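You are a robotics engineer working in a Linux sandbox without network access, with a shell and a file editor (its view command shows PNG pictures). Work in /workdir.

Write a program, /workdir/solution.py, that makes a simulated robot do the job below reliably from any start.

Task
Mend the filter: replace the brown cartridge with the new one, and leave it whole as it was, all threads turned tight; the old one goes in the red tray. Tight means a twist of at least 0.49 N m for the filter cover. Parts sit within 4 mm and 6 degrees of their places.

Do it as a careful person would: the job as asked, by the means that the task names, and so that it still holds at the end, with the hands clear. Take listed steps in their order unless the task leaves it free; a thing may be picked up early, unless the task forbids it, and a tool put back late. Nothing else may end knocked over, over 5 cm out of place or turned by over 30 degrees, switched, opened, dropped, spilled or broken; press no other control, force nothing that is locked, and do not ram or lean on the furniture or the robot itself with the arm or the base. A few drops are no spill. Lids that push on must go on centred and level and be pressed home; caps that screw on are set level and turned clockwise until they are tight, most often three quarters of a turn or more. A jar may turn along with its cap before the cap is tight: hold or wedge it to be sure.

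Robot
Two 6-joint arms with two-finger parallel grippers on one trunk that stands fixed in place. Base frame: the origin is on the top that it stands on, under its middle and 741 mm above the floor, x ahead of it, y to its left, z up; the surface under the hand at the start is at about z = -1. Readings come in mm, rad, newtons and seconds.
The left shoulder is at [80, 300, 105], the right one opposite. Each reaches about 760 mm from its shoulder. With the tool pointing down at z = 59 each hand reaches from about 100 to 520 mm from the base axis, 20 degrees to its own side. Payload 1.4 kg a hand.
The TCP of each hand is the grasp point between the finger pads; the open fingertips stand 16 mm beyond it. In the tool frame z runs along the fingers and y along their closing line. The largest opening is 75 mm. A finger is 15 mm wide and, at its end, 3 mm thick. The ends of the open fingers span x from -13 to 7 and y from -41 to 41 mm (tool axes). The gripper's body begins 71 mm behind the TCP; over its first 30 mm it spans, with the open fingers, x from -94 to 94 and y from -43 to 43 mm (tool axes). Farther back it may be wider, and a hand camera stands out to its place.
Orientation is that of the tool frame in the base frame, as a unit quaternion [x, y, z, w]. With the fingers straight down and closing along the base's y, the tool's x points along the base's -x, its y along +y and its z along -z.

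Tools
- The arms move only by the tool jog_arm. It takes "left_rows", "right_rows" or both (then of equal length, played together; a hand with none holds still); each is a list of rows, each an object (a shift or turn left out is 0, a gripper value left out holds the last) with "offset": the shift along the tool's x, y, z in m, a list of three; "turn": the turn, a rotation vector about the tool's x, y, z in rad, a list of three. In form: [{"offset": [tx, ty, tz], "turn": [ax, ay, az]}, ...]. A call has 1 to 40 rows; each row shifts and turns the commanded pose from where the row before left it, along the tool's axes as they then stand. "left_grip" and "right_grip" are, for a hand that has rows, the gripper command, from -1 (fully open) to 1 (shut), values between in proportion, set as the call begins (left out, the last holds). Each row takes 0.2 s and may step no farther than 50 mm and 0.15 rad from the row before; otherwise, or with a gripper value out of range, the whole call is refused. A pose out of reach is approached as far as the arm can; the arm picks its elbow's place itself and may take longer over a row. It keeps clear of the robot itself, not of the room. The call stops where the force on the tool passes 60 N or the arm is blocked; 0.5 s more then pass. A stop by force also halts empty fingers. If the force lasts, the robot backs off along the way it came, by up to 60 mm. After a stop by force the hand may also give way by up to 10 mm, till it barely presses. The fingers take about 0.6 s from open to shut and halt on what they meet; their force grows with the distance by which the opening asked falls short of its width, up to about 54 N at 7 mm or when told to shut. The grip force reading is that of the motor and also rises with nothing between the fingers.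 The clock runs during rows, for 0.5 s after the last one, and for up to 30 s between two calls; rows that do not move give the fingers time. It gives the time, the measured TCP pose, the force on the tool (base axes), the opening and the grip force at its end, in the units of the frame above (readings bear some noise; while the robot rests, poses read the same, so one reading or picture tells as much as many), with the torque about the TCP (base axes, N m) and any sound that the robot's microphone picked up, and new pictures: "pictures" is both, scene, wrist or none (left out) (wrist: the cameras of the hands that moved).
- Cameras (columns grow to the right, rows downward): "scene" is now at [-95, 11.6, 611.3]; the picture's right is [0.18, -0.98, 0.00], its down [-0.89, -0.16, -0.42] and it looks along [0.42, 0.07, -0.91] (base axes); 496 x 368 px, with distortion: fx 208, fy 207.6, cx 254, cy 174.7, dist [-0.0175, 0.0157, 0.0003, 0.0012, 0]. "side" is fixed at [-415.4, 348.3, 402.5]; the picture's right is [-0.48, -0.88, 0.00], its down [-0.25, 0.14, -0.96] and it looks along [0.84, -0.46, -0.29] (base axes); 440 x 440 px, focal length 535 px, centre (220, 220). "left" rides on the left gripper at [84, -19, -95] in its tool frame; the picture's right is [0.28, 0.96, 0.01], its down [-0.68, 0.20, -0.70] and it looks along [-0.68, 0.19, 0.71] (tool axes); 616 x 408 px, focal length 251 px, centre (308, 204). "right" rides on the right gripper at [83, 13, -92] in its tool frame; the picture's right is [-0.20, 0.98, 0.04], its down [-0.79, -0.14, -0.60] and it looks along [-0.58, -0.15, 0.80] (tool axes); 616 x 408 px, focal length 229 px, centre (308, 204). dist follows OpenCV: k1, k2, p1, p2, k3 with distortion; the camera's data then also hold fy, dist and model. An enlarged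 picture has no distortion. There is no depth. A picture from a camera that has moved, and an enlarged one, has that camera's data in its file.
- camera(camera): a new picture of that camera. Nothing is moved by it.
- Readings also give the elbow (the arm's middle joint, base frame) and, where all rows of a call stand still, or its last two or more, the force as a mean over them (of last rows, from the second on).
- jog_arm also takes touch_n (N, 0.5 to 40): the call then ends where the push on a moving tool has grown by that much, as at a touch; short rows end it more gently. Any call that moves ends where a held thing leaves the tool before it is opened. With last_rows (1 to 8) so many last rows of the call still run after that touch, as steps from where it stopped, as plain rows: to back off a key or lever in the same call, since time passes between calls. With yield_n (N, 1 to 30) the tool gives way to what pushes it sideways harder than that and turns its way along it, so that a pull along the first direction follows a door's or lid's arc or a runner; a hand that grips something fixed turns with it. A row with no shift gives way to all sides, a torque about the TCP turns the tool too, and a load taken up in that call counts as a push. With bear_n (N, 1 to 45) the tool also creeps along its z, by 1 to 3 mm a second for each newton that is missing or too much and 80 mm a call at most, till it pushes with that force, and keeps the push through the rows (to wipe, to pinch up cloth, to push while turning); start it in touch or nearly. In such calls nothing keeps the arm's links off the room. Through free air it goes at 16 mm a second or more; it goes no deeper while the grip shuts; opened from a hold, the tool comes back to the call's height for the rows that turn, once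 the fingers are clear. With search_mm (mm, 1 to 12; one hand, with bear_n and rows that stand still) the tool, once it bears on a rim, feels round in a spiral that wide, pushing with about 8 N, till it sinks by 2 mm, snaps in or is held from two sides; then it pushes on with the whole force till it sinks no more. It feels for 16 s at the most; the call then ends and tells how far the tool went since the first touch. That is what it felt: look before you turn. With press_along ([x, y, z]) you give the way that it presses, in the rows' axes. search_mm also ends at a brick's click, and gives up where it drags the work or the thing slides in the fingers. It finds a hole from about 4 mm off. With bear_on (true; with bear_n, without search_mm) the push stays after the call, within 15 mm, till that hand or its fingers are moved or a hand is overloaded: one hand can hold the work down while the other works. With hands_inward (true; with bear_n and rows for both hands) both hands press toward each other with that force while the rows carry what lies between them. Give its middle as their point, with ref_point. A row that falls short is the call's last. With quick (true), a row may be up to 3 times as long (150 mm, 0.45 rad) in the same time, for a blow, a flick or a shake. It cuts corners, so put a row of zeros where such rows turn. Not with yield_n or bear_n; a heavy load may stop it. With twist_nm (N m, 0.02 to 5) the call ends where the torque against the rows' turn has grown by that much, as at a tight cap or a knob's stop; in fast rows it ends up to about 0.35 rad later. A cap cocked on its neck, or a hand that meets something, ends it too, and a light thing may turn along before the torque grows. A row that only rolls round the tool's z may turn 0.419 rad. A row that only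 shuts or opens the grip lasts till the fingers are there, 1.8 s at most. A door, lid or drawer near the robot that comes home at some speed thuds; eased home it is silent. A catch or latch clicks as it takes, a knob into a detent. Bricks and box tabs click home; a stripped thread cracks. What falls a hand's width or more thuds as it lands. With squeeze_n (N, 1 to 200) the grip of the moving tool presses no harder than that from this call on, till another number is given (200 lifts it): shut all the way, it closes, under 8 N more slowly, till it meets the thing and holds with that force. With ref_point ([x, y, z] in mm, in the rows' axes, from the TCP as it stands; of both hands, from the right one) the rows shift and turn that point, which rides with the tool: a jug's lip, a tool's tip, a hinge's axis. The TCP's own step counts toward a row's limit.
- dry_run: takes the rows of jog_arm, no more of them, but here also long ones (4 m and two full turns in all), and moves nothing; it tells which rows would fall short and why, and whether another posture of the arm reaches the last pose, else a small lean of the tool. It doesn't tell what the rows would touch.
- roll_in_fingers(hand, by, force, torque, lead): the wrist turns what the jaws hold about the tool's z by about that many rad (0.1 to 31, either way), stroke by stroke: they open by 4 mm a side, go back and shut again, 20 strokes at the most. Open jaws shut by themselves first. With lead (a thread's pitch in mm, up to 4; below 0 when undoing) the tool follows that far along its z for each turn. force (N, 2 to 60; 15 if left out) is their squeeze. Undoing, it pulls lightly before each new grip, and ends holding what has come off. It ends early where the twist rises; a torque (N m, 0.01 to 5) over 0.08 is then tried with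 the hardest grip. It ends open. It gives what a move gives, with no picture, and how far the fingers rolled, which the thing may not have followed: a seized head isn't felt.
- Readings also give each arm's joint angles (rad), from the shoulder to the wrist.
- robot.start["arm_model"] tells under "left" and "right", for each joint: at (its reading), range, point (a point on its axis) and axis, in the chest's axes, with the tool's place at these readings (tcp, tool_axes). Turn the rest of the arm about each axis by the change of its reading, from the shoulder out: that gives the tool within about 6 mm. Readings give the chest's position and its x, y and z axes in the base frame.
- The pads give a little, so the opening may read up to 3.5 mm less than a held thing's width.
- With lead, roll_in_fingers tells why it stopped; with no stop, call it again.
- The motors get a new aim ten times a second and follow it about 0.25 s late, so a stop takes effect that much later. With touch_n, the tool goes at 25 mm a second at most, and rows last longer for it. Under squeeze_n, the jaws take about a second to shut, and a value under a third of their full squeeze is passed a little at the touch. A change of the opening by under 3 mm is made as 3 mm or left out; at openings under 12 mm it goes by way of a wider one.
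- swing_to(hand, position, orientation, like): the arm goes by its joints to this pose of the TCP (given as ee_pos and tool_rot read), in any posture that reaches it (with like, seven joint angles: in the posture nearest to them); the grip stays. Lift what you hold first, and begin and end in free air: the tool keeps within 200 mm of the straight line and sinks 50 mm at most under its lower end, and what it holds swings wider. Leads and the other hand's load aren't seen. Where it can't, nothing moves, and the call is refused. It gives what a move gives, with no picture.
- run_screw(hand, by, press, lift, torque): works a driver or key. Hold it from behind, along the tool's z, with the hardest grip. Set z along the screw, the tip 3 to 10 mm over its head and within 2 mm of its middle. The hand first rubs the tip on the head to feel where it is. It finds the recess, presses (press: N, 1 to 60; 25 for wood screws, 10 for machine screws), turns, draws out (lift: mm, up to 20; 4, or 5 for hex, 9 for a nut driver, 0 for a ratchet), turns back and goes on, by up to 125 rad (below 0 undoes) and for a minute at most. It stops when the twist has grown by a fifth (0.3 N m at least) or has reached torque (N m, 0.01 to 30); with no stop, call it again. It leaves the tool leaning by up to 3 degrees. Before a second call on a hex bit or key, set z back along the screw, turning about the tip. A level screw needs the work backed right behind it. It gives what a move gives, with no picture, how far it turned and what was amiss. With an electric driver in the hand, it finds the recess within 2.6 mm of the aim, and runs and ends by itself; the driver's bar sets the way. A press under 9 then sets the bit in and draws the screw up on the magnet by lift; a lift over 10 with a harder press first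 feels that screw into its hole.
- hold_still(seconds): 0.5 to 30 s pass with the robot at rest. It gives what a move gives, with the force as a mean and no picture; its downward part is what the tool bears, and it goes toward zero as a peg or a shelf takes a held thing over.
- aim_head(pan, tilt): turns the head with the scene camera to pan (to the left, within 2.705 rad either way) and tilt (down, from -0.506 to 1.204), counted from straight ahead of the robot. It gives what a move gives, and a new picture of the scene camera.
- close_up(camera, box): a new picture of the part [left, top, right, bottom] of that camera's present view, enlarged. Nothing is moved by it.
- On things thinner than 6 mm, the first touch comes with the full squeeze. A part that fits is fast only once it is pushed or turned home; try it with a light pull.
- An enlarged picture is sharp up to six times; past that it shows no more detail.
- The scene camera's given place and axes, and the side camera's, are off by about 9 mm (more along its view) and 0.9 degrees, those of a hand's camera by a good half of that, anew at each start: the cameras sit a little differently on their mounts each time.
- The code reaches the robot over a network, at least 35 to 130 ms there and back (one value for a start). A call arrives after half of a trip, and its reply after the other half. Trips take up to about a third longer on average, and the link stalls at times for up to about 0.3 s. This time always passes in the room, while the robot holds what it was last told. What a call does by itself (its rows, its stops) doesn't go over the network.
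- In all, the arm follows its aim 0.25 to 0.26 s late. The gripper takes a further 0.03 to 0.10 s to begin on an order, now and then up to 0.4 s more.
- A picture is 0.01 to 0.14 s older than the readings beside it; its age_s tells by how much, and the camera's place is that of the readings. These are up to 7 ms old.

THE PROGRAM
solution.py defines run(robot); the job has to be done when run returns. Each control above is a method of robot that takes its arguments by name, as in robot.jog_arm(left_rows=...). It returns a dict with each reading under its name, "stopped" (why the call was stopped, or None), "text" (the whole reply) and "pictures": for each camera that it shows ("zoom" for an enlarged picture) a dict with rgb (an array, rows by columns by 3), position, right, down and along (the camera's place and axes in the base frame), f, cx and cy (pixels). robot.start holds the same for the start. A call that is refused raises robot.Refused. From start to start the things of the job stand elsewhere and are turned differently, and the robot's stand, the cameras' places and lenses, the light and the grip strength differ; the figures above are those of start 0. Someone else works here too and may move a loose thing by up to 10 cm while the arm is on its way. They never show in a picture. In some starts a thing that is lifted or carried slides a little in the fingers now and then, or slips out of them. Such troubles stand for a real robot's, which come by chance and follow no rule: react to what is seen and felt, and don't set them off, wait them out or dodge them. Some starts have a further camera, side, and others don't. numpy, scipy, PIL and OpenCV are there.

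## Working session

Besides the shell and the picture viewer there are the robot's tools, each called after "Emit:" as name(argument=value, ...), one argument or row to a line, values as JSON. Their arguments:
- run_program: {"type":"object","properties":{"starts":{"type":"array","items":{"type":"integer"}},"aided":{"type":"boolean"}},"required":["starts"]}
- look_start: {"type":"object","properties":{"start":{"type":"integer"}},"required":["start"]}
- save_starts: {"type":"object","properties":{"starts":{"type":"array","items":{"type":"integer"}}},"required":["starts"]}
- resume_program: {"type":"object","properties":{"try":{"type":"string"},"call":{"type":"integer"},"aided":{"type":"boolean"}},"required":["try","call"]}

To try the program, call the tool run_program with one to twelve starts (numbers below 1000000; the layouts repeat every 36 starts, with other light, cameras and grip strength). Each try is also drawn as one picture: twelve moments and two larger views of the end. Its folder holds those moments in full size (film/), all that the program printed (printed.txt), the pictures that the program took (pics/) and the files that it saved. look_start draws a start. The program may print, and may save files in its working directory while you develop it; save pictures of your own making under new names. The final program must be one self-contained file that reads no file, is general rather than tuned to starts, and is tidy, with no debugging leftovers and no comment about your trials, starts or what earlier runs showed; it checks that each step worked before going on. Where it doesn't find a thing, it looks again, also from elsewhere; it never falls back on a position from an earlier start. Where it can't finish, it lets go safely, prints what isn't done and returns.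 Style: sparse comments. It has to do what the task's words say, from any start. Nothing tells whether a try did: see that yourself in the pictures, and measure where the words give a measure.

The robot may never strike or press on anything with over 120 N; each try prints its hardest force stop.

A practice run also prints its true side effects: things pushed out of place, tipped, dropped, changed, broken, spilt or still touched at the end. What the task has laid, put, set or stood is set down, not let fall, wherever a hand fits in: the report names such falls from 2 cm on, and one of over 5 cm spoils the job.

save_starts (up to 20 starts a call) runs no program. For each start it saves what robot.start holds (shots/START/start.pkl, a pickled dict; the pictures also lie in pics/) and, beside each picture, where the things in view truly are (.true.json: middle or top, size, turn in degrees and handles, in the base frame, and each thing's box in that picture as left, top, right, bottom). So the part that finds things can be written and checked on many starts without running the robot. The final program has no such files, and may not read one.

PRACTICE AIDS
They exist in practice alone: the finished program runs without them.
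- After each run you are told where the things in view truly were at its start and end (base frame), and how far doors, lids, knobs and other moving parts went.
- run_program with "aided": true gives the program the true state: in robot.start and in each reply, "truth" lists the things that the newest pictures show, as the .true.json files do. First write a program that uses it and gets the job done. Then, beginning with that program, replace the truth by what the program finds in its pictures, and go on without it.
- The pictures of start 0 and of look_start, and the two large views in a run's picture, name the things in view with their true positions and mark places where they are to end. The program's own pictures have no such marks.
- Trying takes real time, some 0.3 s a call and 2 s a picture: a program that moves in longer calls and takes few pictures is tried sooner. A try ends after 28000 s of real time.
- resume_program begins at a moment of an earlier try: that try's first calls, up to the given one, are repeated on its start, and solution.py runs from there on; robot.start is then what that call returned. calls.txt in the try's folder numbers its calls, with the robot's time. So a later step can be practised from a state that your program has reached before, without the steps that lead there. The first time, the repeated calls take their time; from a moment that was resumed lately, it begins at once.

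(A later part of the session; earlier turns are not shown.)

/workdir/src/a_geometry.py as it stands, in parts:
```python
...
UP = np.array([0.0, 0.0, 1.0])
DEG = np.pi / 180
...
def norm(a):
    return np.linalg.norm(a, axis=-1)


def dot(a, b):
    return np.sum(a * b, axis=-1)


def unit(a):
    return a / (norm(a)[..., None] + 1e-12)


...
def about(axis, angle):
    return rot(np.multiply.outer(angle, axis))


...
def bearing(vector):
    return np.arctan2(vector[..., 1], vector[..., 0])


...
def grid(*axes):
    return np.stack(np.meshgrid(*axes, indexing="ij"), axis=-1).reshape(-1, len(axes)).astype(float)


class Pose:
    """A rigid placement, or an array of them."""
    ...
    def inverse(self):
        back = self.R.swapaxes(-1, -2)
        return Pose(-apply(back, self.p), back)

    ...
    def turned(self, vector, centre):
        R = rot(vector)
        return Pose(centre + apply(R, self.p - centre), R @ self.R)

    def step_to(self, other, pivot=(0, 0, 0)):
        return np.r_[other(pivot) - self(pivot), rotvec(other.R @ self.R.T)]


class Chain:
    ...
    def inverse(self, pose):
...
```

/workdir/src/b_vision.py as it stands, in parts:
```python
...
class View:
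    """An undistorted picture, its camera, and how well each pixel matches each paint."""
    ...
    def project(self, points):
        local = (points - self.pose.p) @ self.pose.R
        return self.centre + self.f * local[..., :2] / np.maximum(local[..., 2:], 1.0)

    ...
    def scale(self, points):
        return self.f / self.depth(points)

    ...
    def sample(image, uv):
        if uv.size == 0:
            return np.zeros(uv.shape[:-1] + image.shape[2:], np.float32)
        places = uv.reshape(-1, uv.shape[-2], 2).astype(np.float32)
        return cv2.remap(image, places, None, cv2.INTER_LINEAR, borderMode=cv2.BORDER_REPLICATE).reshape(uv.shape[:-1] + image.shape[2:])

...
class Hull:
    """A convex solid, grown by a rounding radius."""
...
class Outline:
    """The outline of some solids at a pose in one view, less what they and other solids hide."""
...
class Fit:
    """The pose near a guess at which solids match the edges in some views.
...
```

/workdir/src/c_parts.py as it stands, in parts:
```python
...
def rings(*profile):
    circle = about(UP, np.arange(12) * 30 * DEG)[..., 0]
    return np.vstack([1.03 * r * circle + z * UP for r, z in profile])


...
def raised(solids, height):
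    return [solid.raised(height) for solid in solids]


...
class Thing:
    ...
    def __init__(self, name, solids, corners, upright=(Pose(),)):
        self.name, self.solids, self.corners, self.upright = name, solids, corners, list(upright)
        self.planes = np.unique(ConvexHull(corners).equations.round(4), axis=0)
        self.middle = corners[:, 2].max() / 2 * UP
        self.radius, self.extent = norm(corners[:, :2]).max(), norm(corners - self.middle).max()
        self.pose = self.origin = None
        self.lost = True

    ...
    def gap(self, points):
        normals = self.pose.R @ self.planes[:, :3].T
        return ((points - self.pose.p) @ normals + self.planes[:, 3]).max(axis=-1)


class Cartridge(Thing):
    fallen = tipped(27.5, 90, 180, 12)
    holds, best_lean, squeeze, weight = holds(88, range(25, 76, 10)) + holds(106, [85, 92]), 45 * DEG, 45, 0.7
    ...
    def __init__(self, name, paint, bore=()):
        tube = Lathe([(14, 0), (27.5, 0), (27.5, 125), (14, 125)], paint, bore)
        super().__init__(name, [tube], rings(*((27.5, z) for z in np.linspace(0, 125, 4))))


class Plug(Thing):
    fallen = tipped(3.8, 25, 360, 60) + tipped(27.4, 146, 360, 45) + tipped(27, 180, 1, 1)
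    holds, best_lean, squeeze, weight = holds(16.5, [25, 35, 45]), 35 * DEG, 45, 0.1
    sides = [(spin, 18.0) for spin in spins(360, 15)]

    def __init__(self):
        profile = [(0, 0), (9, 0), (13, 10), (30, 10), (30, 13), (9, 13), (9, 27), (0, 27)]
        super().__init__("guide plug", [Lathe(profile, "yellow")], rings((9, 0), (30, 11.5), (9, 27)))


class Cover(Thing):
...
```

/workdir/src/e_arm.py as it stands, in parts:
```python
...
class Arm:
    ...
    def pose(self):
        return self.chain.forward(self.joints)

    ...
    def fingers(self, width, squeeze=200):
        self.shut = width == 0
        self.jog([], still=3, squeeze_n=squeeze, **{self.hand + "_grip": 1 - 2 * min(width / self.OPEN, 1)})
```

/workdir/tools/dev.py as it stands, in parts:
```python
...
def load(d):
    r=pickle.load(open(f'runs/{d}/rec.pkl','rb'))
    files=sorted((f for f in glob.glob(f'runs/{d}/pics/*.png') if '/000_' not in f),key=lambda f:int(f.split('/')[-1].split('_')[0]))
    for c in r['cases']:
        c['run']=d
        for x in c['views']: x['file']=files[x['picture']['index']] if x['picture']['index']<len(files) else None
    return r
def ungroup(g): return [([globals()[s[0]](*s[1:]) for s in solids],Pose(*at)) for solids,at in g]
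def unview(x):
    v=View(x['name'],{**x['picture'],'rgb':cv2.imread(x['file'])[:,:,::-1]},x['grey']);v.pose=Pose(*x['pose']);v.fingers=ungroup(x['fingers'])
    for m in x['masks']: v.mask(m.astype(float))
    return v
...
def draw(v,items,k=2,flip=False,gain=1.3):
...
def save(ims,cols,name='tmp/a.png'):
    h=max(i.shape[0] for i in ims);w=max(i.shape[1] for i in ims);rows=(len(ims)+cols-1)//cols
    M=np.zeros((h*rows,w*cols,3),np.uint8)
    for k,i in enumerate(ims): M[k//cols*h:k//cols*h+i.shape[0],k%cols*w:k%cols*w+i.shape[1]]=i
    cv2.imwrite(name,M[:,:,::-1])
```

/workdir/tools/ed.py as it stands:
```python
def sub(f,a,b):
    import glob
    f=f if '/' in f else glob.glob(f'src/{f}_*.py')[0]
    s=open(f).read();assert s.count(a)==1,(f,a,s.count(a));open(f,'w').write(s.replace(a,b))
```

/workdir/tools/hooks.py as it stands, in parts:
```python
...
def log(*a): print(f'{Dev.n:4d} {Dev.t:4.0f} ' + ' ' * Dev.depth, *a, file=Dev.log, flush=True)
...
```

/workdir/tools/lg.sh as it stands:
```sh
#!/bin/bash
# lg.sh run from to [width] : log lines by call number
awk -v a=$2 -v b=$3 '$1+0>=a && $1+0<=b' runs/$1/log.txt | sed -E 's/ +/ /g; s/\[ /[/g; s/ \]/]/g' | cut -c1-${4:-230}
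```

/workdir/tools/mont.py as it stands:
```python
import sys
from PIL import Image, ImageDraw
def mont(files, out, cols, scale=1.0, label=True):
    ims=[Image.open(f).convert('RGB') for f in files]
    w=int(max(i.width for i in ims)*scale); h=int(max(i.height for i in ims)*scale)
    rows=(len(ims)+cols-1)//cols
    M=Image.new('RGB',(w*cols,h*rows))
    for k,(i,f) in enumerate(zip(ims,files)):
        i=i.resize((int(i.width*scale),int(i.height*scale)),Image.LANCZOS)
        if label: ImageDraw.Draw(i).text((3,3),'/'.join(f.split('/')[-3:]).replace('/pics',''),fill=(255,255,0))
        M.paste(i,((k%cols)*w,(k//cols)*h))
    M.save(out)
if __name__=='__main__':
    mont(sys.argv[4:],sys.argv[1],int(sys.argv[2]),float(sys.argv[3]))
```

```bash
cd /workdir && tools/lg.sh 024_start117 328 350 200; cat tools/pic.py; cat tools/cases.py
```

```text
 328 524 match> red tray scene ok q0.96 L640 d[-0.1 -0.0 -0.2][0.0 -0.0 0.0] at[295.6 186.0 8.9] y19 t0.4 T[289 185 14] y-71 t0 
 330 524 match> cover scene ok q0.87 L722 d[0.1 -0.2 -0.3][-0.0 -0.0 0.1] at[154.9 -6.7 76.1] y-95 t0.4 T[149 -6 77] y85 t0 
 332 524 match> new cartridge scene ok q0.87 L458 d[0.0 0.0 -0.0][-0.0 0.0 -0.0] at[388.8 -217.1 56.4] y0 t0.1 T[380 -217 59] y-157 t0 
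 334 524 match> guide plug scene ok q0.90 L240 d[3.4 1.8 0.1][0.1 -0.1 0.1] at[356.7 -339.5 7.8] y45 t0.7 T[346 -339 10] y-131 t0 
 335 524 carry old cartridge
 335 524 take old cartridge
 335 524 grasp left old cartridge
 336 526 fingers> l 75 -> 74.5 force 0.1 at[301.0 303.4 297.4] 
 337 530 follow> l[356 -69 178] az-44 ln46 e[5.6 -0.9 3.7]2.1 F[-3 6 -2] Tz-0.08 w74 
 338 530 match> old cartridge left ok q0.92 L228 d[-1.9 2.9 -3.3][0.5 0.4 0.0] at[375.0 -92.1 73.5] y90 t0.7 T[369 -95 79] y-86 t0 
 339 532 follow> l[371 -84 119] az-44 ln43 e[0.1 4.2 -10.9]1.5 F[-3 2 -0] Tz0.08 w74 
 340 532 match> filter left NO q0.73 L70 d[-2.5 1.2 -2.2][-0.1 0.2 0.0] at[374.3 -93.8 14.1] y95 t0.2 
 340 532 match> old cartridge left ok q0.95 L262 d[-0.8 -1.5 1.6][0.1 0.1 -0.0] at[374.2 -93.6 75.1] y90 t0.8 T[369 -95 79] y-86 t0 
 341 534 follow> l[373 -89 131] az-45 ln44 e[2.4 0.5 -0.4]0.5 F[-2 4 -3] Tz0.1 w74 
 342 535 follow> l[371 -90 131] az-45 ln44 e[0.7 -0.1 -0.3]0.2 F[1 1 -4] Tz-0.01 w74 
 343 536 follow> l[369 -88 112] az-45 ln44 e[-1.8 2.0 -4.1]0.5 F[1 -0 3] Tz-0.01 w74 
 344 537 follow> l[370 -90 115] az-45 ln44 e[-0.7 0.3 -1.4]0.3 F[-5 6 -4] Tz0.06 w74 
 345 539 fingers> l 0 -> 53.6 force 43.0 at[369.7 -90.1 115.3] 
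 345 539 comes_up left
 346 541 follow> l[369 -89 154] az-45 ln43 e[-1.0 1.5 -6.4]0.9 F[-2 2 -7] Tz0.04 w53 B[373 -92 114] T[364 -90 93] y-88 t1 
 346 541 comes_up> True 
 347 542 follow> l[369 -88 160] az-45 ln43 e[-1.2 1.7 -4.6]0.9 F[-1 1 -6] Tz-0.02 w53 B[373 -91 119] T[364 -90 99] y-88 t1 
 347 542 put left
 348 548 follow> l[283 191 148] az-14 ln43 e[-6.3 3.6 -7.4]2.1 F[2 -3 0] Tz-0.11 w53 B[288 190 107] T[282 187 82] y-60 t2 
 348 548 line_up left
 349 548 match> filter left ok q0.74 L214 d[-1.9 2.3 -8.2][-0.0 0.2 -0.2] at[375.0 -92.7 8.1] y94 t0.2 
 349 548 match> old cartridge left NO q0.58 L98 d[-3.2 1.1 0.2][-0.5 2.2 0.0] at[286.0 189.1 111.3] y120 t3.6 T[282 187 82] y-60 t2 
 349 548 match> old cartridge left NO q0.52 L84 d[2.9 -1.1 -0.8][-3.6 -2.3 0.1] at[283.9 189.1 110.0] y120 t10.6 T[282 187 82] y-60 t2 
 349 548 match> old cartridge left ok q0.91 L136 d[-12.7 3.1 -1.0][2.7 8.7 0.0] at[284.5 189.0 112.0] y120 t1.6 T[282 187 82] y-60 t2 
 350 548 match> filter left ok q0.79 L232 d[0.2 0.3 -0.3][-0.0 0.0 -0.1] at[376.7 -94.3 16.2] y95 t0.0 
 350 548 match> red tray left NO q0.94 L88 d[0.7 0.6 0.6][0.1 -0.2 0.1] at[295.9 187.0 9.6] y19 t0.6 T[289 185 14] y-71 t0 
# pic.py cols scale run:call ... : montage of the pictures taken at those calls
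import sys,pickle,glob,subprocess
fs=[]
for a in sys.argv[3:]:
    d,n=a.split(':');r=pickle.load(open(f'runs/{d}/rec.pkl','rb'));m=min(r['snaps'])
    files=sorted((f for f in glob.glob(f'runs/{d}/pics/*.png') if '/000_' not in f),key=lambda f:int(f.split('/')[-1].split('_')[0]))
    for k in n.split(','):
        i=int(k)-1-m+(1 if m else 0)
        while not r['calls'][i][2]['pictures']: i-=1
        fs+=[files[p['index']] for p in r['calls'][i][2]['pictures'].values()]
subprocess.run(['python3','tools/mont.py','tmp/a.png',sys.argv[1],sys.argv[2],*fs])
# cases.py 'glob' 'python condition on c' [n to draw] [max cases]: refit recorded cases, draw the worst
exec(open('tools/dev.py').read())
import collections
C=[c for d in sorted(glob.glob('runs/'+sys.argv[1])) for c in load(d[5:])['cases'] if eval(sys.argv[2],{'c':c,'cam':c['views'][0]['name'],'thing':c['thing'],'ok':c.get('ok'),'held':c.get('held'),'q':c['quality'],'n':c['n']})]
N=int(sys.argv[3]) if len(sys.argv)>3 else 6;MAX=int(sys.argv[4]) if len(sys.argv)>4 else 300
if len(C)>MAX: C=[C[i] for i in np.random.default_rng(0).permutation(len(C))[:MAX]]
Q=collections.defaultdict(list)
for c in C:
    f=refit(c)[0];c['new']=f.quality;Q[(str(c['thing']),'scene' if c['views'][0]['name']=='scene' else 'wrist',bool(c.get('held')))].append((c['quality'],f.quality,norm(Pose(*c['pose']).step_to(f.pose,c['pivot'])[:3])))
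for k in sorted(Q): a=np.array(Q[k]);print(k,len(a),'old',np.percentile(a[:,0],[0,10,50]),'new',np.percentile(a[:,1],[0,10,50,100]),'shift',np.percentile(a[:,2],[50,100]))
ims=[];seen=collections.Counter()
for c in sorted(C,key=lambda c:c['new']*(-1 if 'best' in sys.argv else 1)):
    key=(c['run'],c['thing'],c['views'][0]['name']);seen[key]+=1
    if len(ims)==N or seen[key]>(1 if 'all' not in sys.argv else 99): continue
    f,views,solids,others=refit(c);v=views[-1];o=Outline(v,solids,f.pose,others,2.0)
    if len(o.uv)<5: continue
    uv=np.clip(o.uv,0,v.size);mid=(uv.min(0)+uv.max(0))/2;k=min(380/(np.ptp(uv,axis=0).max()+20),5)
    im=cv2.warpAffine(np.clip(v.rgb*1.2,0,255).astype(np.uint8),np.array([[k,0,200-k*mid[0]],[0,k,200-k*mid[1]]]),(400,400),flags=cv2.INTER_CUBIC)
    reach=np.clip(1.3*v.scale(f.pose(c['pivot'])),2,20);off,st=o.edges(reach)
    for p,a,b,sh in zip(o.uv,off,st,v.shows(o.points)):
        if sh: cv2.circle(im,tuple(np.round(((p-mid)*k+200)*16).astype(int)),14,(0,255,0) if abs(a)<max(1.2,reach/2) and b>0.12 else (255,0,0),-1,cv2.LINE_AA,4)
    if v.name!='scene': im=im[::-1,::-1].copy()
    cv2.putText(im,f"{c['run']} #{c['n']} {v.name} q{f.quality:.2f}",(3,14),0,0.45,(255,255,0));ims.append(im)
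if ims: save(ims,3)
```

```bash
cd /workdir && python3 tools/pic.py 2 1 024_start117:340,349,351,70 && cat tools/dev.py | cut -c1-220
```

```text
import pickle,glob,sys,json,time
for f in sorted(glob.glob('src/*.py')): exec(compile(open(f).read(),f,'exec'))
np.set_printoptions(precision=2,suppress=True,linewidth=220)
def load(d):
    r=pickle.load(open(f'runs/{d}/rec.pkl','rb'))
    files=sorted((f for f in glob.glob(f'runs/{d}/pics/*.png') if '/000_' not in f),key=lambda f:int(f.split('/')[-1].split('_')[0]))
    for c in r['cases']:
        c['run']=d
        for x in c['views']: x['file']=files[x['picture']['index']] if x['picture']['index']<len(files) else None
    return r
def ungroup(g): return [([globals()[s[0]](*s[1:]) for s in solids],Pose(*at)) for solids,at in g]
def unview(x):
    v=View(x['name'],{**x['picture'],'rgb':cv2.imread(x['file'])[:,:,::-1]},x['grey']);v.pose=Pose(*x['pose']);v.fingers=ungroup(x['fingers'])
    for m in x['masks']: v.mask(m.astype(float))
    return v
def refit(c):
    views=[unview(x) for x in c['views']];(solids,guess),=ungroup(c['solids']);others=ungroup(c['others'])
    return Fit(views,solids,guess,c['doubt'],c['pivot'],others),views,solids,others
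def shot(st):
    s=pickle.load(open(f'shots/{st}/start.pkl','rb'));T={}
    for f in glob.glob(f'shots/{st}/pics/*.true.json'):
        for t in json.load(open(f))['things']: T[t['name']]=t
    return s,T
SHOTS=sorted(int(p.split('/')[1]) for p in glob.glob('shots/*/start.pkl'))
def truth(r): return {t['name']:t for t in r['truth']}
def tpose(t): return Pose([*t['centre'][:2],t['foot_top_z'][0]],about(UP,t['yaw']*DEG))
def draw(v,items,k=2,flip=False,gain=1.3):
    im=cv2.resize(np.clip(v.rgb*gain,0,255).astype(np.uint8),None,fx=k,fy=k,interpolation=cv2.INTER_CUBIC)
    for i,(solids,pose) in enumerate(items):
        o=Outline(v,solids,pose,[x for j,x in enumerate(items) if j!=i],max(2.0,4/k/v.scale(pose.p)))
        if not len(o.points): continue
        off,st=o.edges(3)
        for uv,a,b,sh in zip(o.uv,off,st,v.shows(o.points)):
            if sh: cv2.circle(im,tuple(np.round(((uv+0.5)*k-0.5)*16).astype(int)),14,(0,255,0) if abs(a)<1.2 and b>0.12 else (255,0,0),-1,cv2.LINE_AA,4)
    return im[::-1,::-1].copy() if flip else im
def save(ims,cols,name='tmp/a.png'):
    h=max(i.shape[0] for i in ims);w=max(i.shape[1] for i in ims);rows=(len(ims)+cols-1)//cols
    M=np.zeros((h*rows,w*cols,3),np.uint8)
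    for k,i in enumerate(ims): M[k//cols*h:k//cols*h+i.shape[0],k%cols*w:k%cols*w+i.shape[1]]=i
    cv2.imwrite(name,M[:,:,::-1])
```

View /workdir/tmp/a.png

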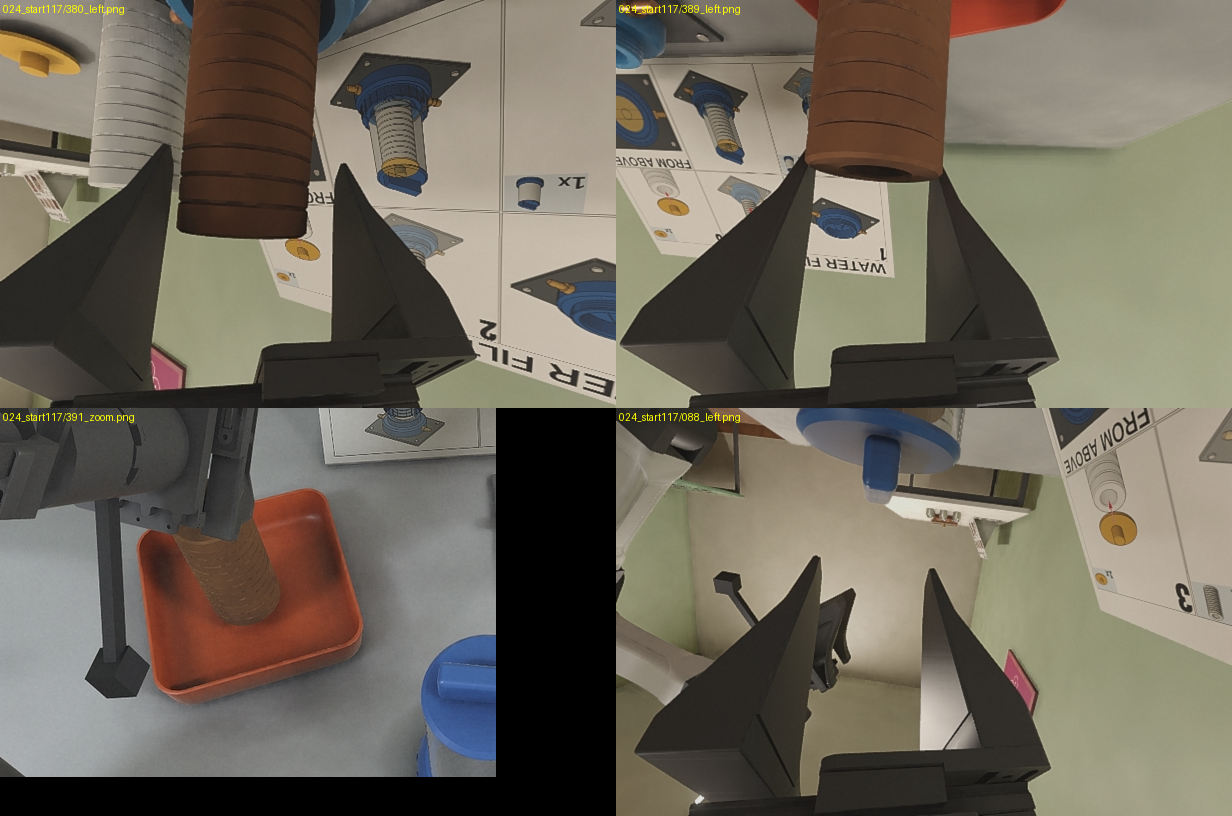

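```bash
cd /workdir && cat > tmp/g1.py <<'EOF'
exec(open('tools/dev.py').read())
import collections
def match(view,solids,guess,doubt,pivot,others,extent):
    f=Fit([view],solids,guess,doubt,pivot,others)
    return f if f.quality>0.6 and f.length>min(1.5*extent,300) else None
R=collections.defaultdict(list)
for d in sorted(glob.glob('runs/'+sys.argv[1])):
    seen=set();k=collections.Counter()
    for c in load(d[5:])['cases']:
        if not(c.get('held') and 'cartridge' in c['thing']) or c['n'] in seen: continue
        seen.add(c['n']);k[c['thing']]+=1
        if k[c['thing']]>int(sys.argv[2]): continue
        view=unview(c['views'][0]);(solids,guess),=ungroup(c['solids']);others=ungroup(c['others'])
        tool=view.pose@view.fingers[0][1];grip=tool.inverse()@guess
        out=[]
        for slide in (0,12,24,36):
            for pitch in (0,12,-12,25,-25):
                f=match(view,solids,tool@grip.turned([0,pitch*DEG,0],np.zeros(3))@Pose(-slide*UP),c['doubt'],c['pivot']+slide*UP,others,68)
                if f: break
            out.append(f'{f.pose(62.5*UP)[2]-c["truth"]["centre"][2]:5.1f} q{f.quality:.2f} L{f.length:3.0f} p{pitch:3d}' if f else ' '*21)
        print(d[9:].ljust(9),c['n'],c['thing'][:3],f'ln{180-tool.tilt/DEG:.0f} {guess(62.5*UP)[2]-c["truth"]["centre"][2]:5.1f}','|'.join(out))
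EOF
python3 tmp/g1.py '02[34]*' 1 | cut -c1-200
```

```text
start47   274 old ln45   1.1   2.1 q0.96 L230 p  0|-12.9 q0.90 L308 p  0|-12.9 q0.90 L308 p  0|-25.0 q0.78 L260 p  0
start47   311 new ln35  -0.8   0.0 q0.74 L234 p  0| -0.5 q0.76 L246 p  0|                     |                     
start73   281 old ln35  -1.4   0.1 q0.99 L232 p  0| -5.3 q0.79 L256 p  0|-21.3 q0.71 L250 p  0|-29.8 q0.63 L216 p  0
start73   322 new ln45  -3.6  -2.5 q0.91 L202 p  0|-16.7 q0.91 L256 p  0|-16.9 q0.91 L254 p  0|-28.9 q0.76 L272 p  0
start74   310 old ln44  -3.2  -3.2 q0.92 L166 p  0|-16.8 q0.91 L276 p  0|-16.8 q0.89 L270 p  0|-27.5 q0.74 L218 p  0
start74   357 new ln45  -9.4  -0.7 q0.75 L182 p  0|-14.3 q0.62 L188 p  0|-36.0 q0.68 L256 p  0|-36.1 q0.70 L262 p  0
start76   281 old ln45   2.0   3.5 q0.98 L246 p  0|-10.4 q0.82 L250 p  0|-20.1 q0.72 L248 p  0|-21.4 q0.86 L296 p  0
start76   327 new ln45   0.2   1.2 q0.84 L214 p  0|-12.9 q0.74 L228 p  0|-23.2 q0.70 L284 p  0|-25.4 q0.62 L250 p  0
start77   267 old ln54   1.2   1.2 q0.82 L128 p  0|-11.1 q0.81 L174 p  0|-21.2 q0.92 L190 p  0|-31.5 q0.69 L172 p  0
start77   314 new ln45  -0.2  -0.2 q0.98 L200 p  0|-11.9 q0.93 L344 p  0|-23.5 q0.79 L282 p  0|-23.6 q0.79 L280 p  0
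start79   273 old ln46   8.3   8.3 q0.87 L180 p  0| -5.0 q0.74 L204 p  0| -5.4 q0.74 L202 p  0|-16.8 q0.68 L212 p  0
start79   332 new ln47  -0.7  -0.7 q0.83 L174 p  0|-14.2 q0.79 L294 p  0|-14.2 q0.79 L294 p  0|-26.1 q0.68 L242 p  0
start80   300 old ln45  -2.1  -0.8 q0.95 L226 p  0|-14.5 q0.80 L242 p  0|-24.4 q0.81 L278 p  0|-35.7 q0.71 L240 p  0
start80   338 new ln45   2.0   3.7 q0.88 L246 p  0| -3.7 q0.72 L248 p  0|-21.6 q0.74 L302 p  0|-33.4 q0.71 L280 p  0
start82   273 old ln45  -1.9  -0.6 q0.93 L220 p  0|-14.6 q0.85 L312 p  0|-29.6 q0.71 L250 p  0|-30.4 q0.77 L270 p  0
start82   312 new ln45   3.4  -2.6 q0.79 L238 p  0|  0.3 q0.84 L254 p  0|-21.4 q0.77 L294 p  0|-21.6 q0.75 L288 p  0
start83   272 old ln44   3.0   3.0 q0.90 L184 p  0| -0.8 q0.86 L236 p  0|-15.1 q0.96 L276 p  0|-26.5 q0.72 L212 p  0
start83   567 new ln35  -2.4  -1.8 q0.76 L266 p  0| -3.9 q0.71 L304 p  0|-21.1 q0.64 L254 p  0|                     
start88   266 old ln46  -0.4   0.6 q0.97 L192 p  0|-13.0 q0.90 L246 p  0|-13.2 q0.91 L248 p  0|-23.1 q0.87 L274 p  0
start88   304 new ln46   2.7   4.1 q0.82 L186 p  0| -9.6 q0.77 L224 p  0|-20.9 q0.77 L292 p  0|-32.6 q0.73 L268 p  0
start89   270 old ln46  -0.7  -2.8 q0.86 L238 p  0| -3.0 q0.86 L236 p  0|-15.8 q0.83 L258 p  0|-28.0 q0.80 L242 p  0
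start89   310 new ln46   1.1   1.3 q0.84 L152 p  0|-12.5 q0.87 L284 p  0|-12.5 q0.87 L284 p  0|-24.5 q0.81 L254 p  0
start90   272 old ln45  -1.3  -0.1 q0.91 L226 p  0|-10.2 q0.66 L208 p  0|-25.1 q0.88 L308 p  0|-25.3 q0.90 L310 p  0
start90   313 new ln45  -0.2 -13.6 q0.90 L344 p  0|-13.6 q0.90 L342 p  0|-13.6 q0.90 L342 p  0|-25.7 q0.81 L298 p  0
start108  789 new ln25  -1.3   0.3 q0.90 L306 p  0| -6.9 q0.68 L294 p  0|-28.1 q0.64 L276 p  0|-28.7 q0.65 L278 p  0
start110  264 old ln44  -1.1  -0.3 q0.89 L272 p  0|-15.1 q0.65 L250 p  0|-26.5 q0.61 L224 p  0|-29.0 q0.64 L236 p  0
start110  306 new ln45  -4.2  -4.2 q0.70 L138 p  0|-13.8 q0.69 L240 p  0|-13.9 q0.70 L236 p  0|-26.9 q0.60 L206 p  0
start111  264 old ln45   0.7   0.7 q0.80 L194 p  0| -7.7 q0.67 L204 p  0|-12.8 q0.73 L254 p  0|-24.7 q0.79 L254 p  0
start111  339 new ln76 -12.5 -12.4 q0.67 L122 p  0|-24.4 q0.61 L118 p  0|-42.4 q0.82 L180 p  0|-42.9 q0.86 L190 p  0
start112  297 old ln34   6.7   2.2 q0.98 L314 p  0|  2.2 q0.98 L314 p  0|  2.2 q0.98 L314 p  0|-19.0 q0.70 L210 p  0
start112  340 new ln45   7.2   8.1 q0.78 L158 p  0| -0.9 q0.89 L216 p  0|-13.6 q0.90 L302 p  0|-24.6 q0.83 L270 p  0
start113  273 old ln45   2.7   2.7 q0.92 L198 p  0| -9.9 q0.69 L228 p  0|-11.3 q0.79 L268 p  0|-21.9 q0.73 L232 p  0
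start113  348 new ln75  -3.2  -3.2 q0.67 L118 p  0|-15.1 q0.61 L122 p  0|-34.5 q0.89 L190 p  0|-35.7 q0.70 L148 p  0
start114  263 old ln35   0.1   0.9 q0.98 L314 p  0|  0.7 q0.98 L318 p  0|                     |-36.4 q0.61 L248 p  0
start114  301 new ln45  -0.1   0.2 q0.91 L196 p  0|-12.5 q0.85 L240 p  0|-12.7 q0.81 L242 p  0|-25.7 q0.69 L256 p  0
start117  349 old ln44  29.0  30.0 q0.91 L136 p-12|  6.4 q0.61 L166 p-25| -0.1 q0.95 L254 p  0| -0.2 q0.96 L258 p  0
start121  728 old ln44  -1.3  -1.2 q0.77 L160 p  0| -8.6 q0.64 L174 p  0|-14.9 q0.73 L190 p  0|-26.3 q0.73 L214 p  0
start121  770 new ln45  -1.8  -1.8 q0.88 L184 p  0|-10.0 q0.75 L204 p  0|-14.9 q0.86 L228 p  0|-26.2 q0.74 L254 p  0
start127  278 old ln43   0.7   2.2 q0.83 L222 p  0|-17.3 q0.72 L226 p  0|-23.3 q0.76 L276 p  0|-23.8 q0.81 L294 p  0
start127  354 new ln64   4.5   4.5 q0.69 L138 p  0|-17.2 q0.80 L196 p  0|-27.3 q0.86 L204 p  0|-27.4 q0.87 L206 p  0
start83   267 old ln44  -0.3  -0.1 q0.89 L174 p  0|-13.2 q0.89 L280 p  0|-13.3 q0.93 L290 p  0|-25.5 q0.73 L214 p  0
start83   324 new ln35  -3.0  -1.7 q0.99 L282 p  0| -5.0 q0.74 L298 p  0|-25.0 q0.66 L254 p  0|-28.9 q0.64 L248 p  0
```

```bash
cd /workdir && cat > tmp/g2.py <<'EOF'
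exec(open('tools/dev.py').read())
ims=[]
for a in sys.argv[1:]:
    d,n=a.split(':')
    c=next(c for c in load(d)['cases'] if c['n']==int(n) and c.get('held'))
    view=unview(c['views'][0]);(solids,guess),=ungroup(c['solids'])
    im=draw(view,[(solids,guess)],1,gain=1.5)
    tool=view.pose@view.fingers[0][1];view.fingers=[]
    for z,col in ((-34,(255,255,0)),(-45,(0,255,255)),(-55,(255,0,255))):
        for x in (9,-60):
            uv=view.project(tool(np.array([[x,-70,z],[x,70,z]],float))).astype(int);cv2.line(im,tuple(uv[0]),tuple(uv[1]),col,1)
    ims.append(im[::-1,::-1])
save(ims,2)
EOF
python3 tmp/g2.py 023_start90:313 023_start47:274 023_start77:267 024_start127:354 023_start74:357 024_start114:263
```

```text
(no output)
```

View /workdir/tmp/a.png

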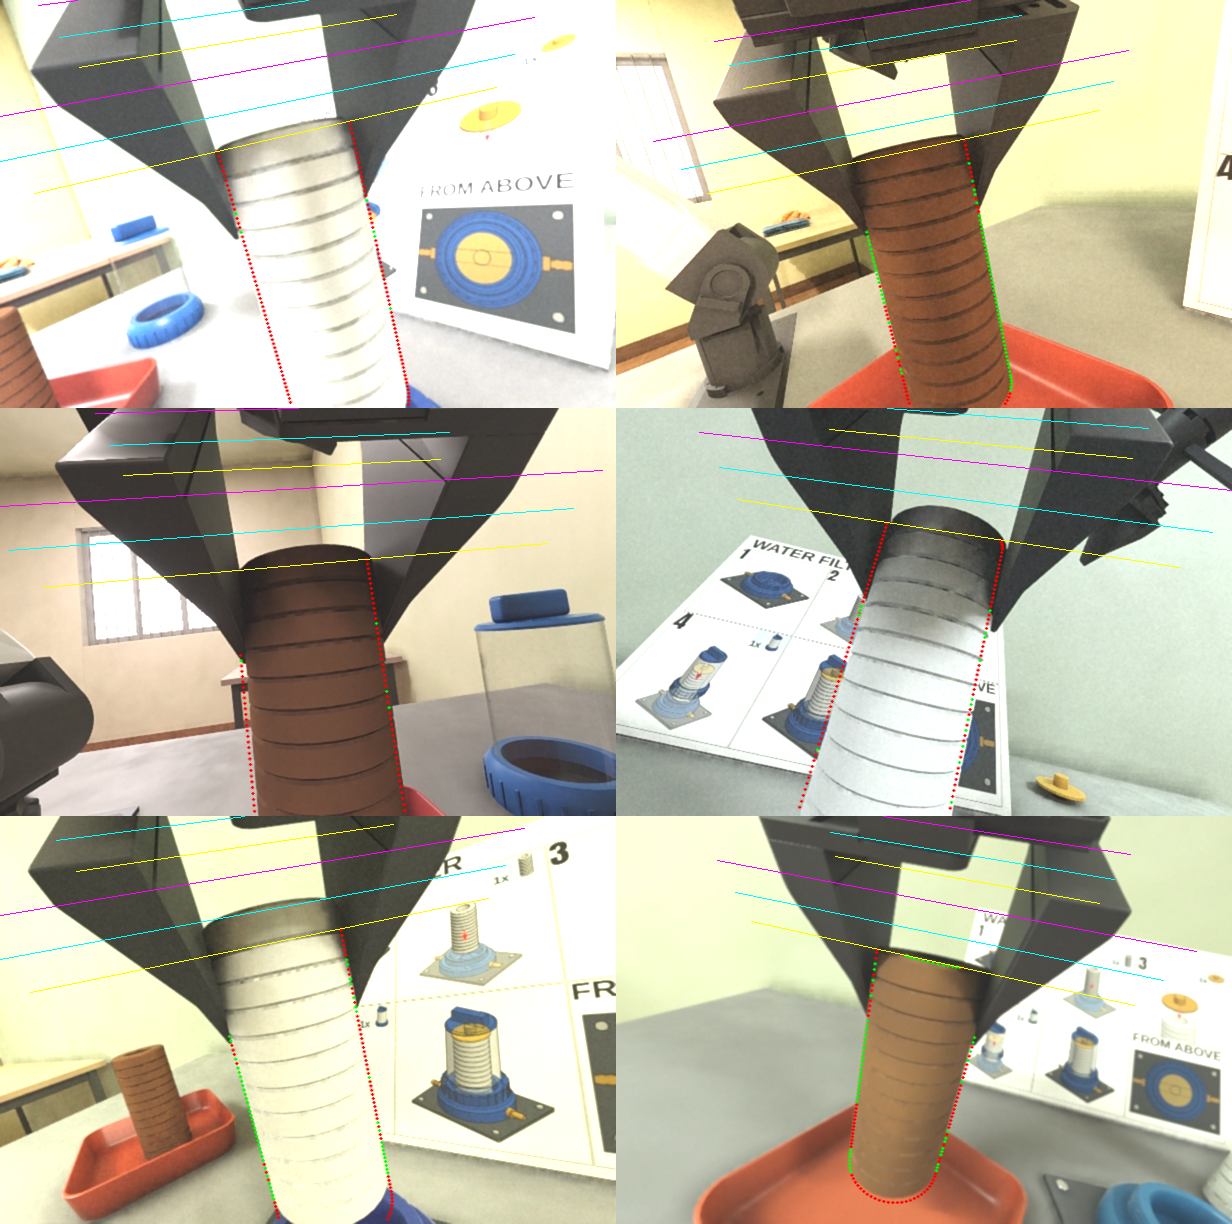

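```bash
cd /workdir && cat tools/ed.py && cat > tmp/g1.py <<'EOF'
exec(open('tools/dev.py').read())
import collections
def match(view,solids,guess,doubt,pivot,others,extent):
    f=Fit([view],solids,guess,doubt,pivot,others)
    return f if f.quality>0.6 and f.length>min(1.5*extent,300) else None
def slid(view,solids,pose,height,dbg=False):
    slides=np.arange(-12,39,1.5);steps=[]
    for s in slides:
        at=pose@Pose(-s*UP)
        o=Outline(view,solids,at)
        top=(at.inverse()(o.points)[:,2]>height-0.1)&(dot(o.normal,view.project(o.points+at.axis)-o.uv)>0.6*view.scale(o.points))
        if top.sum()<5: steps.append(0);continue
        line=np.log(View.sample(view.rgb,o.uv[top]+np.r_[-8:-1,2:9][:,None,None]*o.normal[top]))
        steps.append(np.median(norm(np.median(line[:7],axis=0)-np.median(line[7:],axis=0))+0.3*norm(line[6]-line[7])))
    steps=np.array(steps)*(1+0.5*np.exp(-(slides/5)**2))
    k=steps.argmax();far=np.abs(slides-slides[k])>6
    return pose@Pose(-slides[k]*UP),steps[k],steps[far].max()
E=[]
for d in sorted(glob.glob('runs/'+sys.argv[1])):
    seen=set();k=collections.Counter()
    for c in load(d[5:])['cases']:
        if not(c.get('held') and 'cartridge' in c['thing']) or c['n'] in seen: continue
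        seen.add(c['n']);k[c['thing']]+=1
        if k[c['thing']]>int(sys.argv[2]): continue
        view=unview(c['views'][0]);(solids,guess),=ungroup(c['solids']);others=ungroup(c['others'])
        tool=view.pose@view.fingers[0][1];grip=tool.inverse()@guess
        w=53.5
        view.fingers=[(view.fingers[0][0][:4]+[Hull(grid([-60,9],[s*w/2,s*(w/2+35)],[-75,-34]),'none') for s in (-1,1)]+[Hull(grid([-60,9],[-70,70],[-75,-62]),'none')],view.fingers[0][1])]
        for pitch in (0,12,-12,25,-25):
            g,a,b=slid(view,solids,tool@grip.turned([0,pitch*DEG,0],np.zeros(3)),125)
            f=match(view,solids,g,[3,1,0.08,0.02],c['pivot'],others,68)
            if f: break
        e0=guess(62.5*UP)[2]-c["truth"]["centre"][2]
        e=f.pose(62.5*UP)[2]-c["truth"]["centre"][2] if f else np.nan
        E.append((e0,e,f.quality if f else 0,c['quality']))
        if not f or abs(e)>4 or abs(e-e0)>4 or f.quality<0.7 or b>0.6*a: print(d[9:].ljust(9),c['n'],c['thing'][:3],f'ln{180-tool.tilt/DEG:.0f} {e0:5.1f} -> {e:5.1f} step {a:.2f} next {b:.2f}',f'q{f.quality:.2f} (was {c["quality"]:.2f}) L{f.length:3.0f} p{pitch:3d} t{f.pose.tilt/DEG:.0f}/{c["truth"]["tilt"]}' if f else 'NO')
E=np.array(E);print(len(E),np.nanpercentile(E,[0,10,50,90,100],axis=0).T)
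EOF
time python3 tmp/g1.py '02[34]*' 2 | cut -c1-200
```

```text
def sub(f,a,b):
    import glob
    f=f if '/' in f else glob.glob(f'src/{f}_*.py')[0]
    s=open(f).read();assert s.count(a)==1,(f,a,s.count(a));open(f,'w').write(s.replace(a,b))
start73   322 new ln45  -3.6 ->  -4.9 step 2.23 next 0.67 q0.80 (was 0.91) L234 p  0 t1/1
start74   357 new ln45  -9.4 ->  -2.2 step 1.82 next 1.06 q0.66 (was 0.75) L214 p  0 t2/1
start79   273 old ln46   8.3 ->   7.4 step 3.55 next 0.37 q0.75 (was 0.87) L218 p  0 t1/0
start79   285 old ln44   9.2 ->   8.4 step 3.44 next 0.37 q0.72 (was 0.87) L218 p  0 t1/2
start108  789 new ln25  -1.3 ->  -0.0 step 2.59 next 1.65 q0.71 (was 0.90) L318 p  0 t4/5
start110  306 new ln45  -4.2 ->  -1.5 step 1.89 next 0.56 q0.64 (was 0.70) L176 p  0 t0/0
start111  339 new ln76 -12.5 ->   nan step 2.49 next 0.95 NO
start111  341 new ln74 -13.0 ->   nan step 2.32 next 0.74 NO
start112  340 new ln45   7.2 ->  -0.7 step 1.06 next 0.50 q0.89 (was 0.78) L216 p  0 t0/0
start112  347 new ln45   9.2 ->   0.4 step 0.98 next 0.45 q0.84 (was 0.85) L202 p  0 t1/2
start113  348 new ln75  -3.2 ->   nan step 2.69 next 0.56 NO
start117  349 old ln44  29.0 ->  -0.1 step 2.54 next 0.41 q0.94 (was 0.58) L252 p  0 t2/2
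start117  356 old ln42  29.8 ->  -0.3 step 2.29 next 0.30 q0.93 (was 0.78) L248 p  0 t0/1
start121  728 old ln44  -1.3 ->  -2.1 step 3.81 next 0.32 q0.69 (was 0.77) L196 p  0 t2/0
start121  734 old ln45  -1.1 ->  -2.2 step 3.99 next 0.31 q0.69 (was 0.77) L196 p  0 t0/1
start127  278 old ln43   0.7 ->   0.1 step 3.55 next 0.39 q0.68 (was 0.83) L240 p  0 t1/0
start127  354 new ln64   4.5 ->   5.1 step 3.66 next 0.60 q0.69 (was 0.69) L184 p  0 t1/178
54 [[-12.97  -3.21  -0.06   7.06  29.85]
 [ -4.89  -2.22  -0.32   3.18   8.38]
 [  0.     0.68   0.8    0.92   0.96]
 [  0.58   0.71   0.88   0.98   0.99]]
real	0m10.404s
user	0m10.473s
sys	0m0.128s
```

```bash
cd /workdir && cp -r src old/v2_before_slide && python3 - <<'EOF'
exec(open('tools/ed.py').read())
sub('c','''        super().__init__(name, [tube], rings(*((27.5, z) for z in np.linspace(0, 125, 4))))
''','''        super().__init__(name, [tube], rings(*((27.5, z) for z in np.linspace(0, 125, 4))))

    def slid(self, view, pose):
        """A cartridge slides along its axis: its top is where the colour changes most."""
        slides, sides = np.arange(-12, 39, 1.5), np.r_[-8:-1, 2:9]
        poses, facing = pose @ Pose().raised(-slides), bearing(pose.inverse()(view.pose.p)) + np.linspace(-0.5, 0.5, 15)
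        near, far = (view.project(poses(r * about(UP, facing)[..., 0] + 125 * UP)) for r in (27.5, -27.5))
        up = unit(near[0] - near[-1])
        rim = np.where(dot(near - far, up).mean(axis=1)[:, None, None] > 0, near, far)
        colours = np.log(View.sample(view.rgb, rim + sides[:, None, None, None] * up))
        step = norm(np.median(colours[:7], axis=0) - np.median(colours[7:], axis=0)) + 0.3 * norm(colours[6] - colours[7])
        return poses[np.argmax((np.median(step, axis=1) + 0.5) * (1 + 0.4 * np.exp(-(slides / 5) ** 2)))]
''')
sub('c','''        return ((points - self.pose.p) @ normals + self.planes[:, 3]).max(axis=-1)
''','''        return ((points - self.pose.p) @ normals + self.planes[:, 3]).max(axis=-1)

    def slid(self, view, pose):
        return pose
''')
EOF
cat > tmp/g1.py <<'EOF'
exec(open('tools/dev.py').read())
import collections
def match(view,solids,guess,doubt,pivot,others,extent):
    f=Fit([view],solids,guess,doubt,pivot,others)
    return f if f.quality>0.6 and f.length>min(1.5*extent,300) else None
E=[];C=Cartridge('a','brown')
for d in sorted(glob.glob('runs/'+sys.argv[1])):
    seen=set();k=collections.Counter()
    for c in load(d[5:])['cases']:
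        if not(c.get('held') and 'cartridge' in c['thing']) or c['n'] in seen: continue
        seen.add(c['n']);k[c['thing']]+=1
        if k[c['thing']]>int(sys.argv[2]): continue
        view=unview(c['views'][0]);(solids,guess),=ungroup(c['solids']);others=ungroup(c['others'])
        tool=view.pose@view.fingers[0][1];grip=tool.inverse()@guess
        for pitch in (0,12,-12,25,-25):
            g=C.slid(view,tool@grip.turned([0,pitch*DEG,0],np.zeros(3))@Pose(float(sys.argv[3])*UP))
            f=match(view,solids,g,[3,float(sys.argv[4]),0.08,0.02],c['pivot'],others,68)
            if f: break
        e0=guess(62.5*UP)[2]-c["truth"]["centre"][2]
        e=f.pose(62.5*UP)[2]-c["truth"]["centre"][2] if f else np.nan
        E.append((e0,e,f.quality if f else 0,c['quality']))
        if not f or abs(e)>5 or abs(e-e0)>4 or abs(f.pose.tilt/DEG-c["truth"]["tilt"])>3: print(d[9:].ljust(9),c['n'],c['thing'][:3],f'ln{180-tool.tilt/DEG:.0f} {e0:5.1f} -> {e:5.1f}',f'q{f.quality:.2f} (was {c["quality"]:.2f}) L{f.length:3.0f} p{pitch:3d} t{f.pose.tilt/DEG:.0f}/{c["truth"]["tilt"]}' if f else 'NO')
E=np.array(E);print(len(E),np.nanpercentile(E,[0,10,50,90,100],axis=0).T)
EOF
python3 tmp/g1.py '0[12][347]_*' 3 0 1.5 2>&1| cut -c1-200|tail -40;  python3 tmp/g1.py '02[34]*' 3 0 1.5 | cut -c1-200; python3 tmp/g1.py '02[34]*' 3 15 1.5 | cut -c1-200 | tail -4
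```

```text
start0    255 old ln55   5.2 ->   6.4 q0.92 (was 0.93) L266 p  0 t1/1
start0    258 old ln54   6.9 ->   6.8 q0.93 (was 0.94) L270 p  0 t0/1
start42   294 new ln45   5.4 -> -15.3 q0.92 (was 0.81) L346 p  0 t0/1
start51   308 new ln54   5.7 ->   5.7 q0.83 (was 0.83) L148 p  0 t1/1
start74   357 new ln45  -9.4 ->  -0.7 q0.74 (was 0.75) L180 p  0 t1/1
start79   273 old ln46   8.3 ->   6.8 q0.87 (was 0.87) L182 p  0 t1/0
start79   285 old ln44   9.2 ->   9.2 q0.87 (was 0.87) L180 p  0 t1/2
start79   290 old ln45   8.2 ->   6.7 q0.87 (was 0.85) L180 p  0 t0/2
start111  339 new ln76 -12.5 ->  -1.9 q0.70 (was 0.67) L126 p  0 t2/179
start111  341 new ln74 -13.0 ->  -2.5 q0.74 (was 0.70) L134 p  0 t0/179
start112  340 new ln45   7.2 ->  -0.8 q0.89 (was 0.78) L216 p  0 t0/0
start112  347 new ln45   9.2 ->   0.6 q0.86 (was 0.85) L208 p  0 t1/2
start112  355 new ln46  10.2 ->   0.2 q0.88 (was 0.91) L210 p  0 t1/1
start113  348 new ln75  -3.2 ->  -3.2 q0.69 (was 0.67) L122 p  0 t1/179
start117  349 old ln44  29.0 ->  -0.1 q0.94 (was 0.58) L252 p  0 t2/2
start117  356 old ln42  29.8 ->  -0.3 q0.93 (was 0.78) L248 p  0 t0/1
start117  366 old ln40  26.0 ->   1.3 q0.75 (was 0.66) L152 p  0 t14/18
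start127  354 new ln64   4.5 ->   4.5 q0.70 (was 0.69) L140 p  0 t2/178
77 [[-12.97  -3.2    0.15   7.62  29.85]
 [-15.3   -2.81  -0.16   3.86   9.24]
 [  0.69   0.74   0.88   0.97   0.99]
 [  0.58   0.73   0.88   0.98   1.  ]]
start74   357 new ln45  -9.4 ->  -0.7 q0.74 (was 0.75) L180 p  0 t1/1
start79   273 old ln46   8.3 ->   6.8 q0.87 (was 0.87) L182 p  0 t1/0
start79   285 old ln44   9.2 ->   9.2 q0.87 (was 0.87) L180 p  0 t1/2
start79   290 old ln45   8.2 ->   6.7 q0.87 (was 0.85) L180 p  0 t0/2
start111  339 new ln76 -12.5 ->  -1.9 q0.70 (was 0.67) L126 p  0 t2/179
start111  341 new ln74 -13.0 ->  -2.5 q0.74 (was 0.70) L134 p  0 t0/179
start112  340 new ln45   7.2 ->  -0.8 q0.89 (was 0.78) L216 p  0 t0/0
start112  347 new ln45   9.2 ->   0.6 q0.86 (was 0.85) L208 p  0 t1/2
start112  355 new ln46  10.2 ->   0.2 q0.88 (was 0.91) L210 p  0 t1/1
start113  348 new ln75  -3.2 ->  -3.2 q0.69 (was 0.67) L122 p  0 t1/179
start117  349 old ln44  29.0 ->  -0.1 q0.94 (was 0.58) L252 p  0 t2/2
start117  356 old ln42  29.8 ->  -0.3 q0.93 (was 0.78) L248 p  0 t0/1
start117  366 old ln40  26.0 ->   1.3 q0.75 (was 0.66) L152 p  0 t14/18
start127  354 new ln64   4.5 ->   4.5 q0.70 (was 0.69) L140 p  0 t2/178
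58 [[-12.97  -3.2    0.12   8.59  29.85]
 [ -4.86  -2.79  -0.21   3.24   9.24]
 [  0.69   0.74   0.87   0.97   0.99]
 [  0.58   0.7    0.88   0.98   1.  ]]
58 [[-12.97  -3.2    0.12   8.59  29.85]
 [-13.53  -3.2   -0.24  15.18  56.76]
 [  0.     0.68   0.85   0.97   0.99]
 [  0.58   0.7    0.88   0.98   1.  ]]
```

```bash
cd /workdir && python3 tmp/g2.py 017_start42:294 023_start79:273
```

```text
(no output)
```

View /workdir/tmp/a.png

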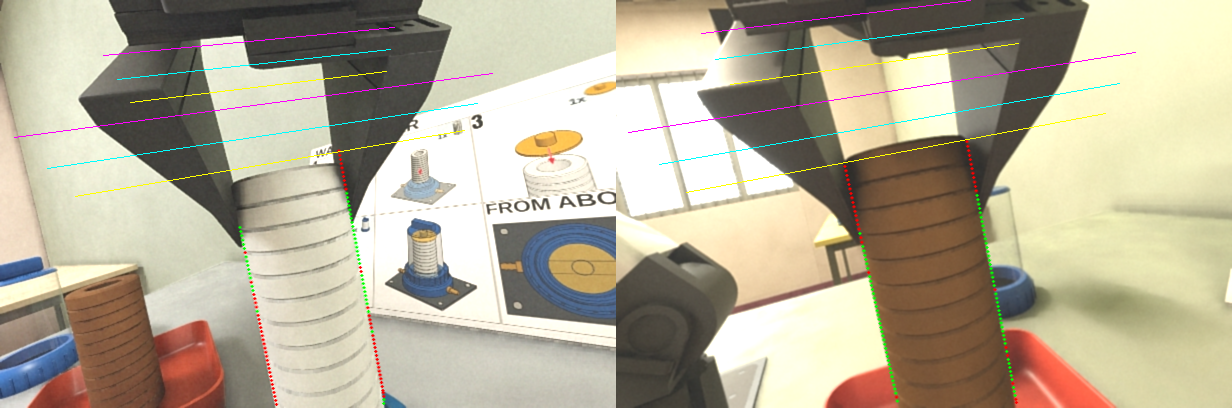

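```bash
cd /workdir && cat > tmp/g3.py <<'EOF'
exec(open('tools/dev.py').read())
c=next(c for c in load('017_start42')['cases'] if c['n']==294 and c.get('held'))
view=unview(c['views'][0]);(solids,pose),=ungroup(c['solids'])
slides, sides = np.arange(-12, 39, 1.5), np.r_[-8:-1, 2:9]
poses, facing = pose @ Pose().raised(-slides), bearing(pose.inverse()(view.pose.p)) + np.linspace(-0.5, 0.5, 15)
near, far = (view.project(poses(r * about(UP, facing)[..., 0] + 125 * UP)) for r in (27.5, -27.5))
up = unit(near[0] - near[-1])
rim = np.where(dot(near - far, up).mean(axis=1)[:, None, None] > 0, near, far)
colours = np.log(View.sample(view.rgb, rim + sides[:, None, None, None] * up))
a=norm(np.median(colours[:7], axis=0) - np.median(colours[7:], axis=0));b=0.3 * norm(colours[6] - colours[7])
print(np.c_[slides,np.median(a,1),np.median(b,1)].T)
g=Cartridge('a','white').slid(view,pose);print(pose.step_to(g),c['truth']['centre'],pose(62.5*UP))
EOF
python3 tmp/g3.py
```

```text
[[-12.   -10.5   -9.    -7.5   -6.    -4.5   -3.    -1.5    0.     1.5    3.     4.5    6.     7.5    9.    10.5   12.    13.5   15.    16.5   18.    19.5   21.    22.5   24.    25.5   27.    28.5   30.    31.5   33.
   34.5   36.    37.5 ]
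 [  0.02   0.01   0.01   0.01   0.02   0.02   0.01   0.01   0.03   0.04   0.03   0.02   0.25   0.22   0.14   0.1    0.04   0.03   0.02   0.36   0.21   0.02   0.17   0.4    0.33   0.01   0.02   0.03   0.03   0.29   0.31
    0.04   0.02   0.32]
 [  0.01   0.     0.01   0.     0.     0.01   0.     0.     0.01   0.01   0.     0.01   0.01   0.14   0.09   0.01   0.01   0.     0.     0.01   0.22   0.05   0.17   0.05   0.     0.     0.01   0.     0.01   0.01   0.17
    0.11   0.18   0.1 ]]
[  0.13   0.03 -22.5    0.     0.     0.  ] [313.0, -118.0, 119.0] [ 316.35 -117.53  124.37]
```

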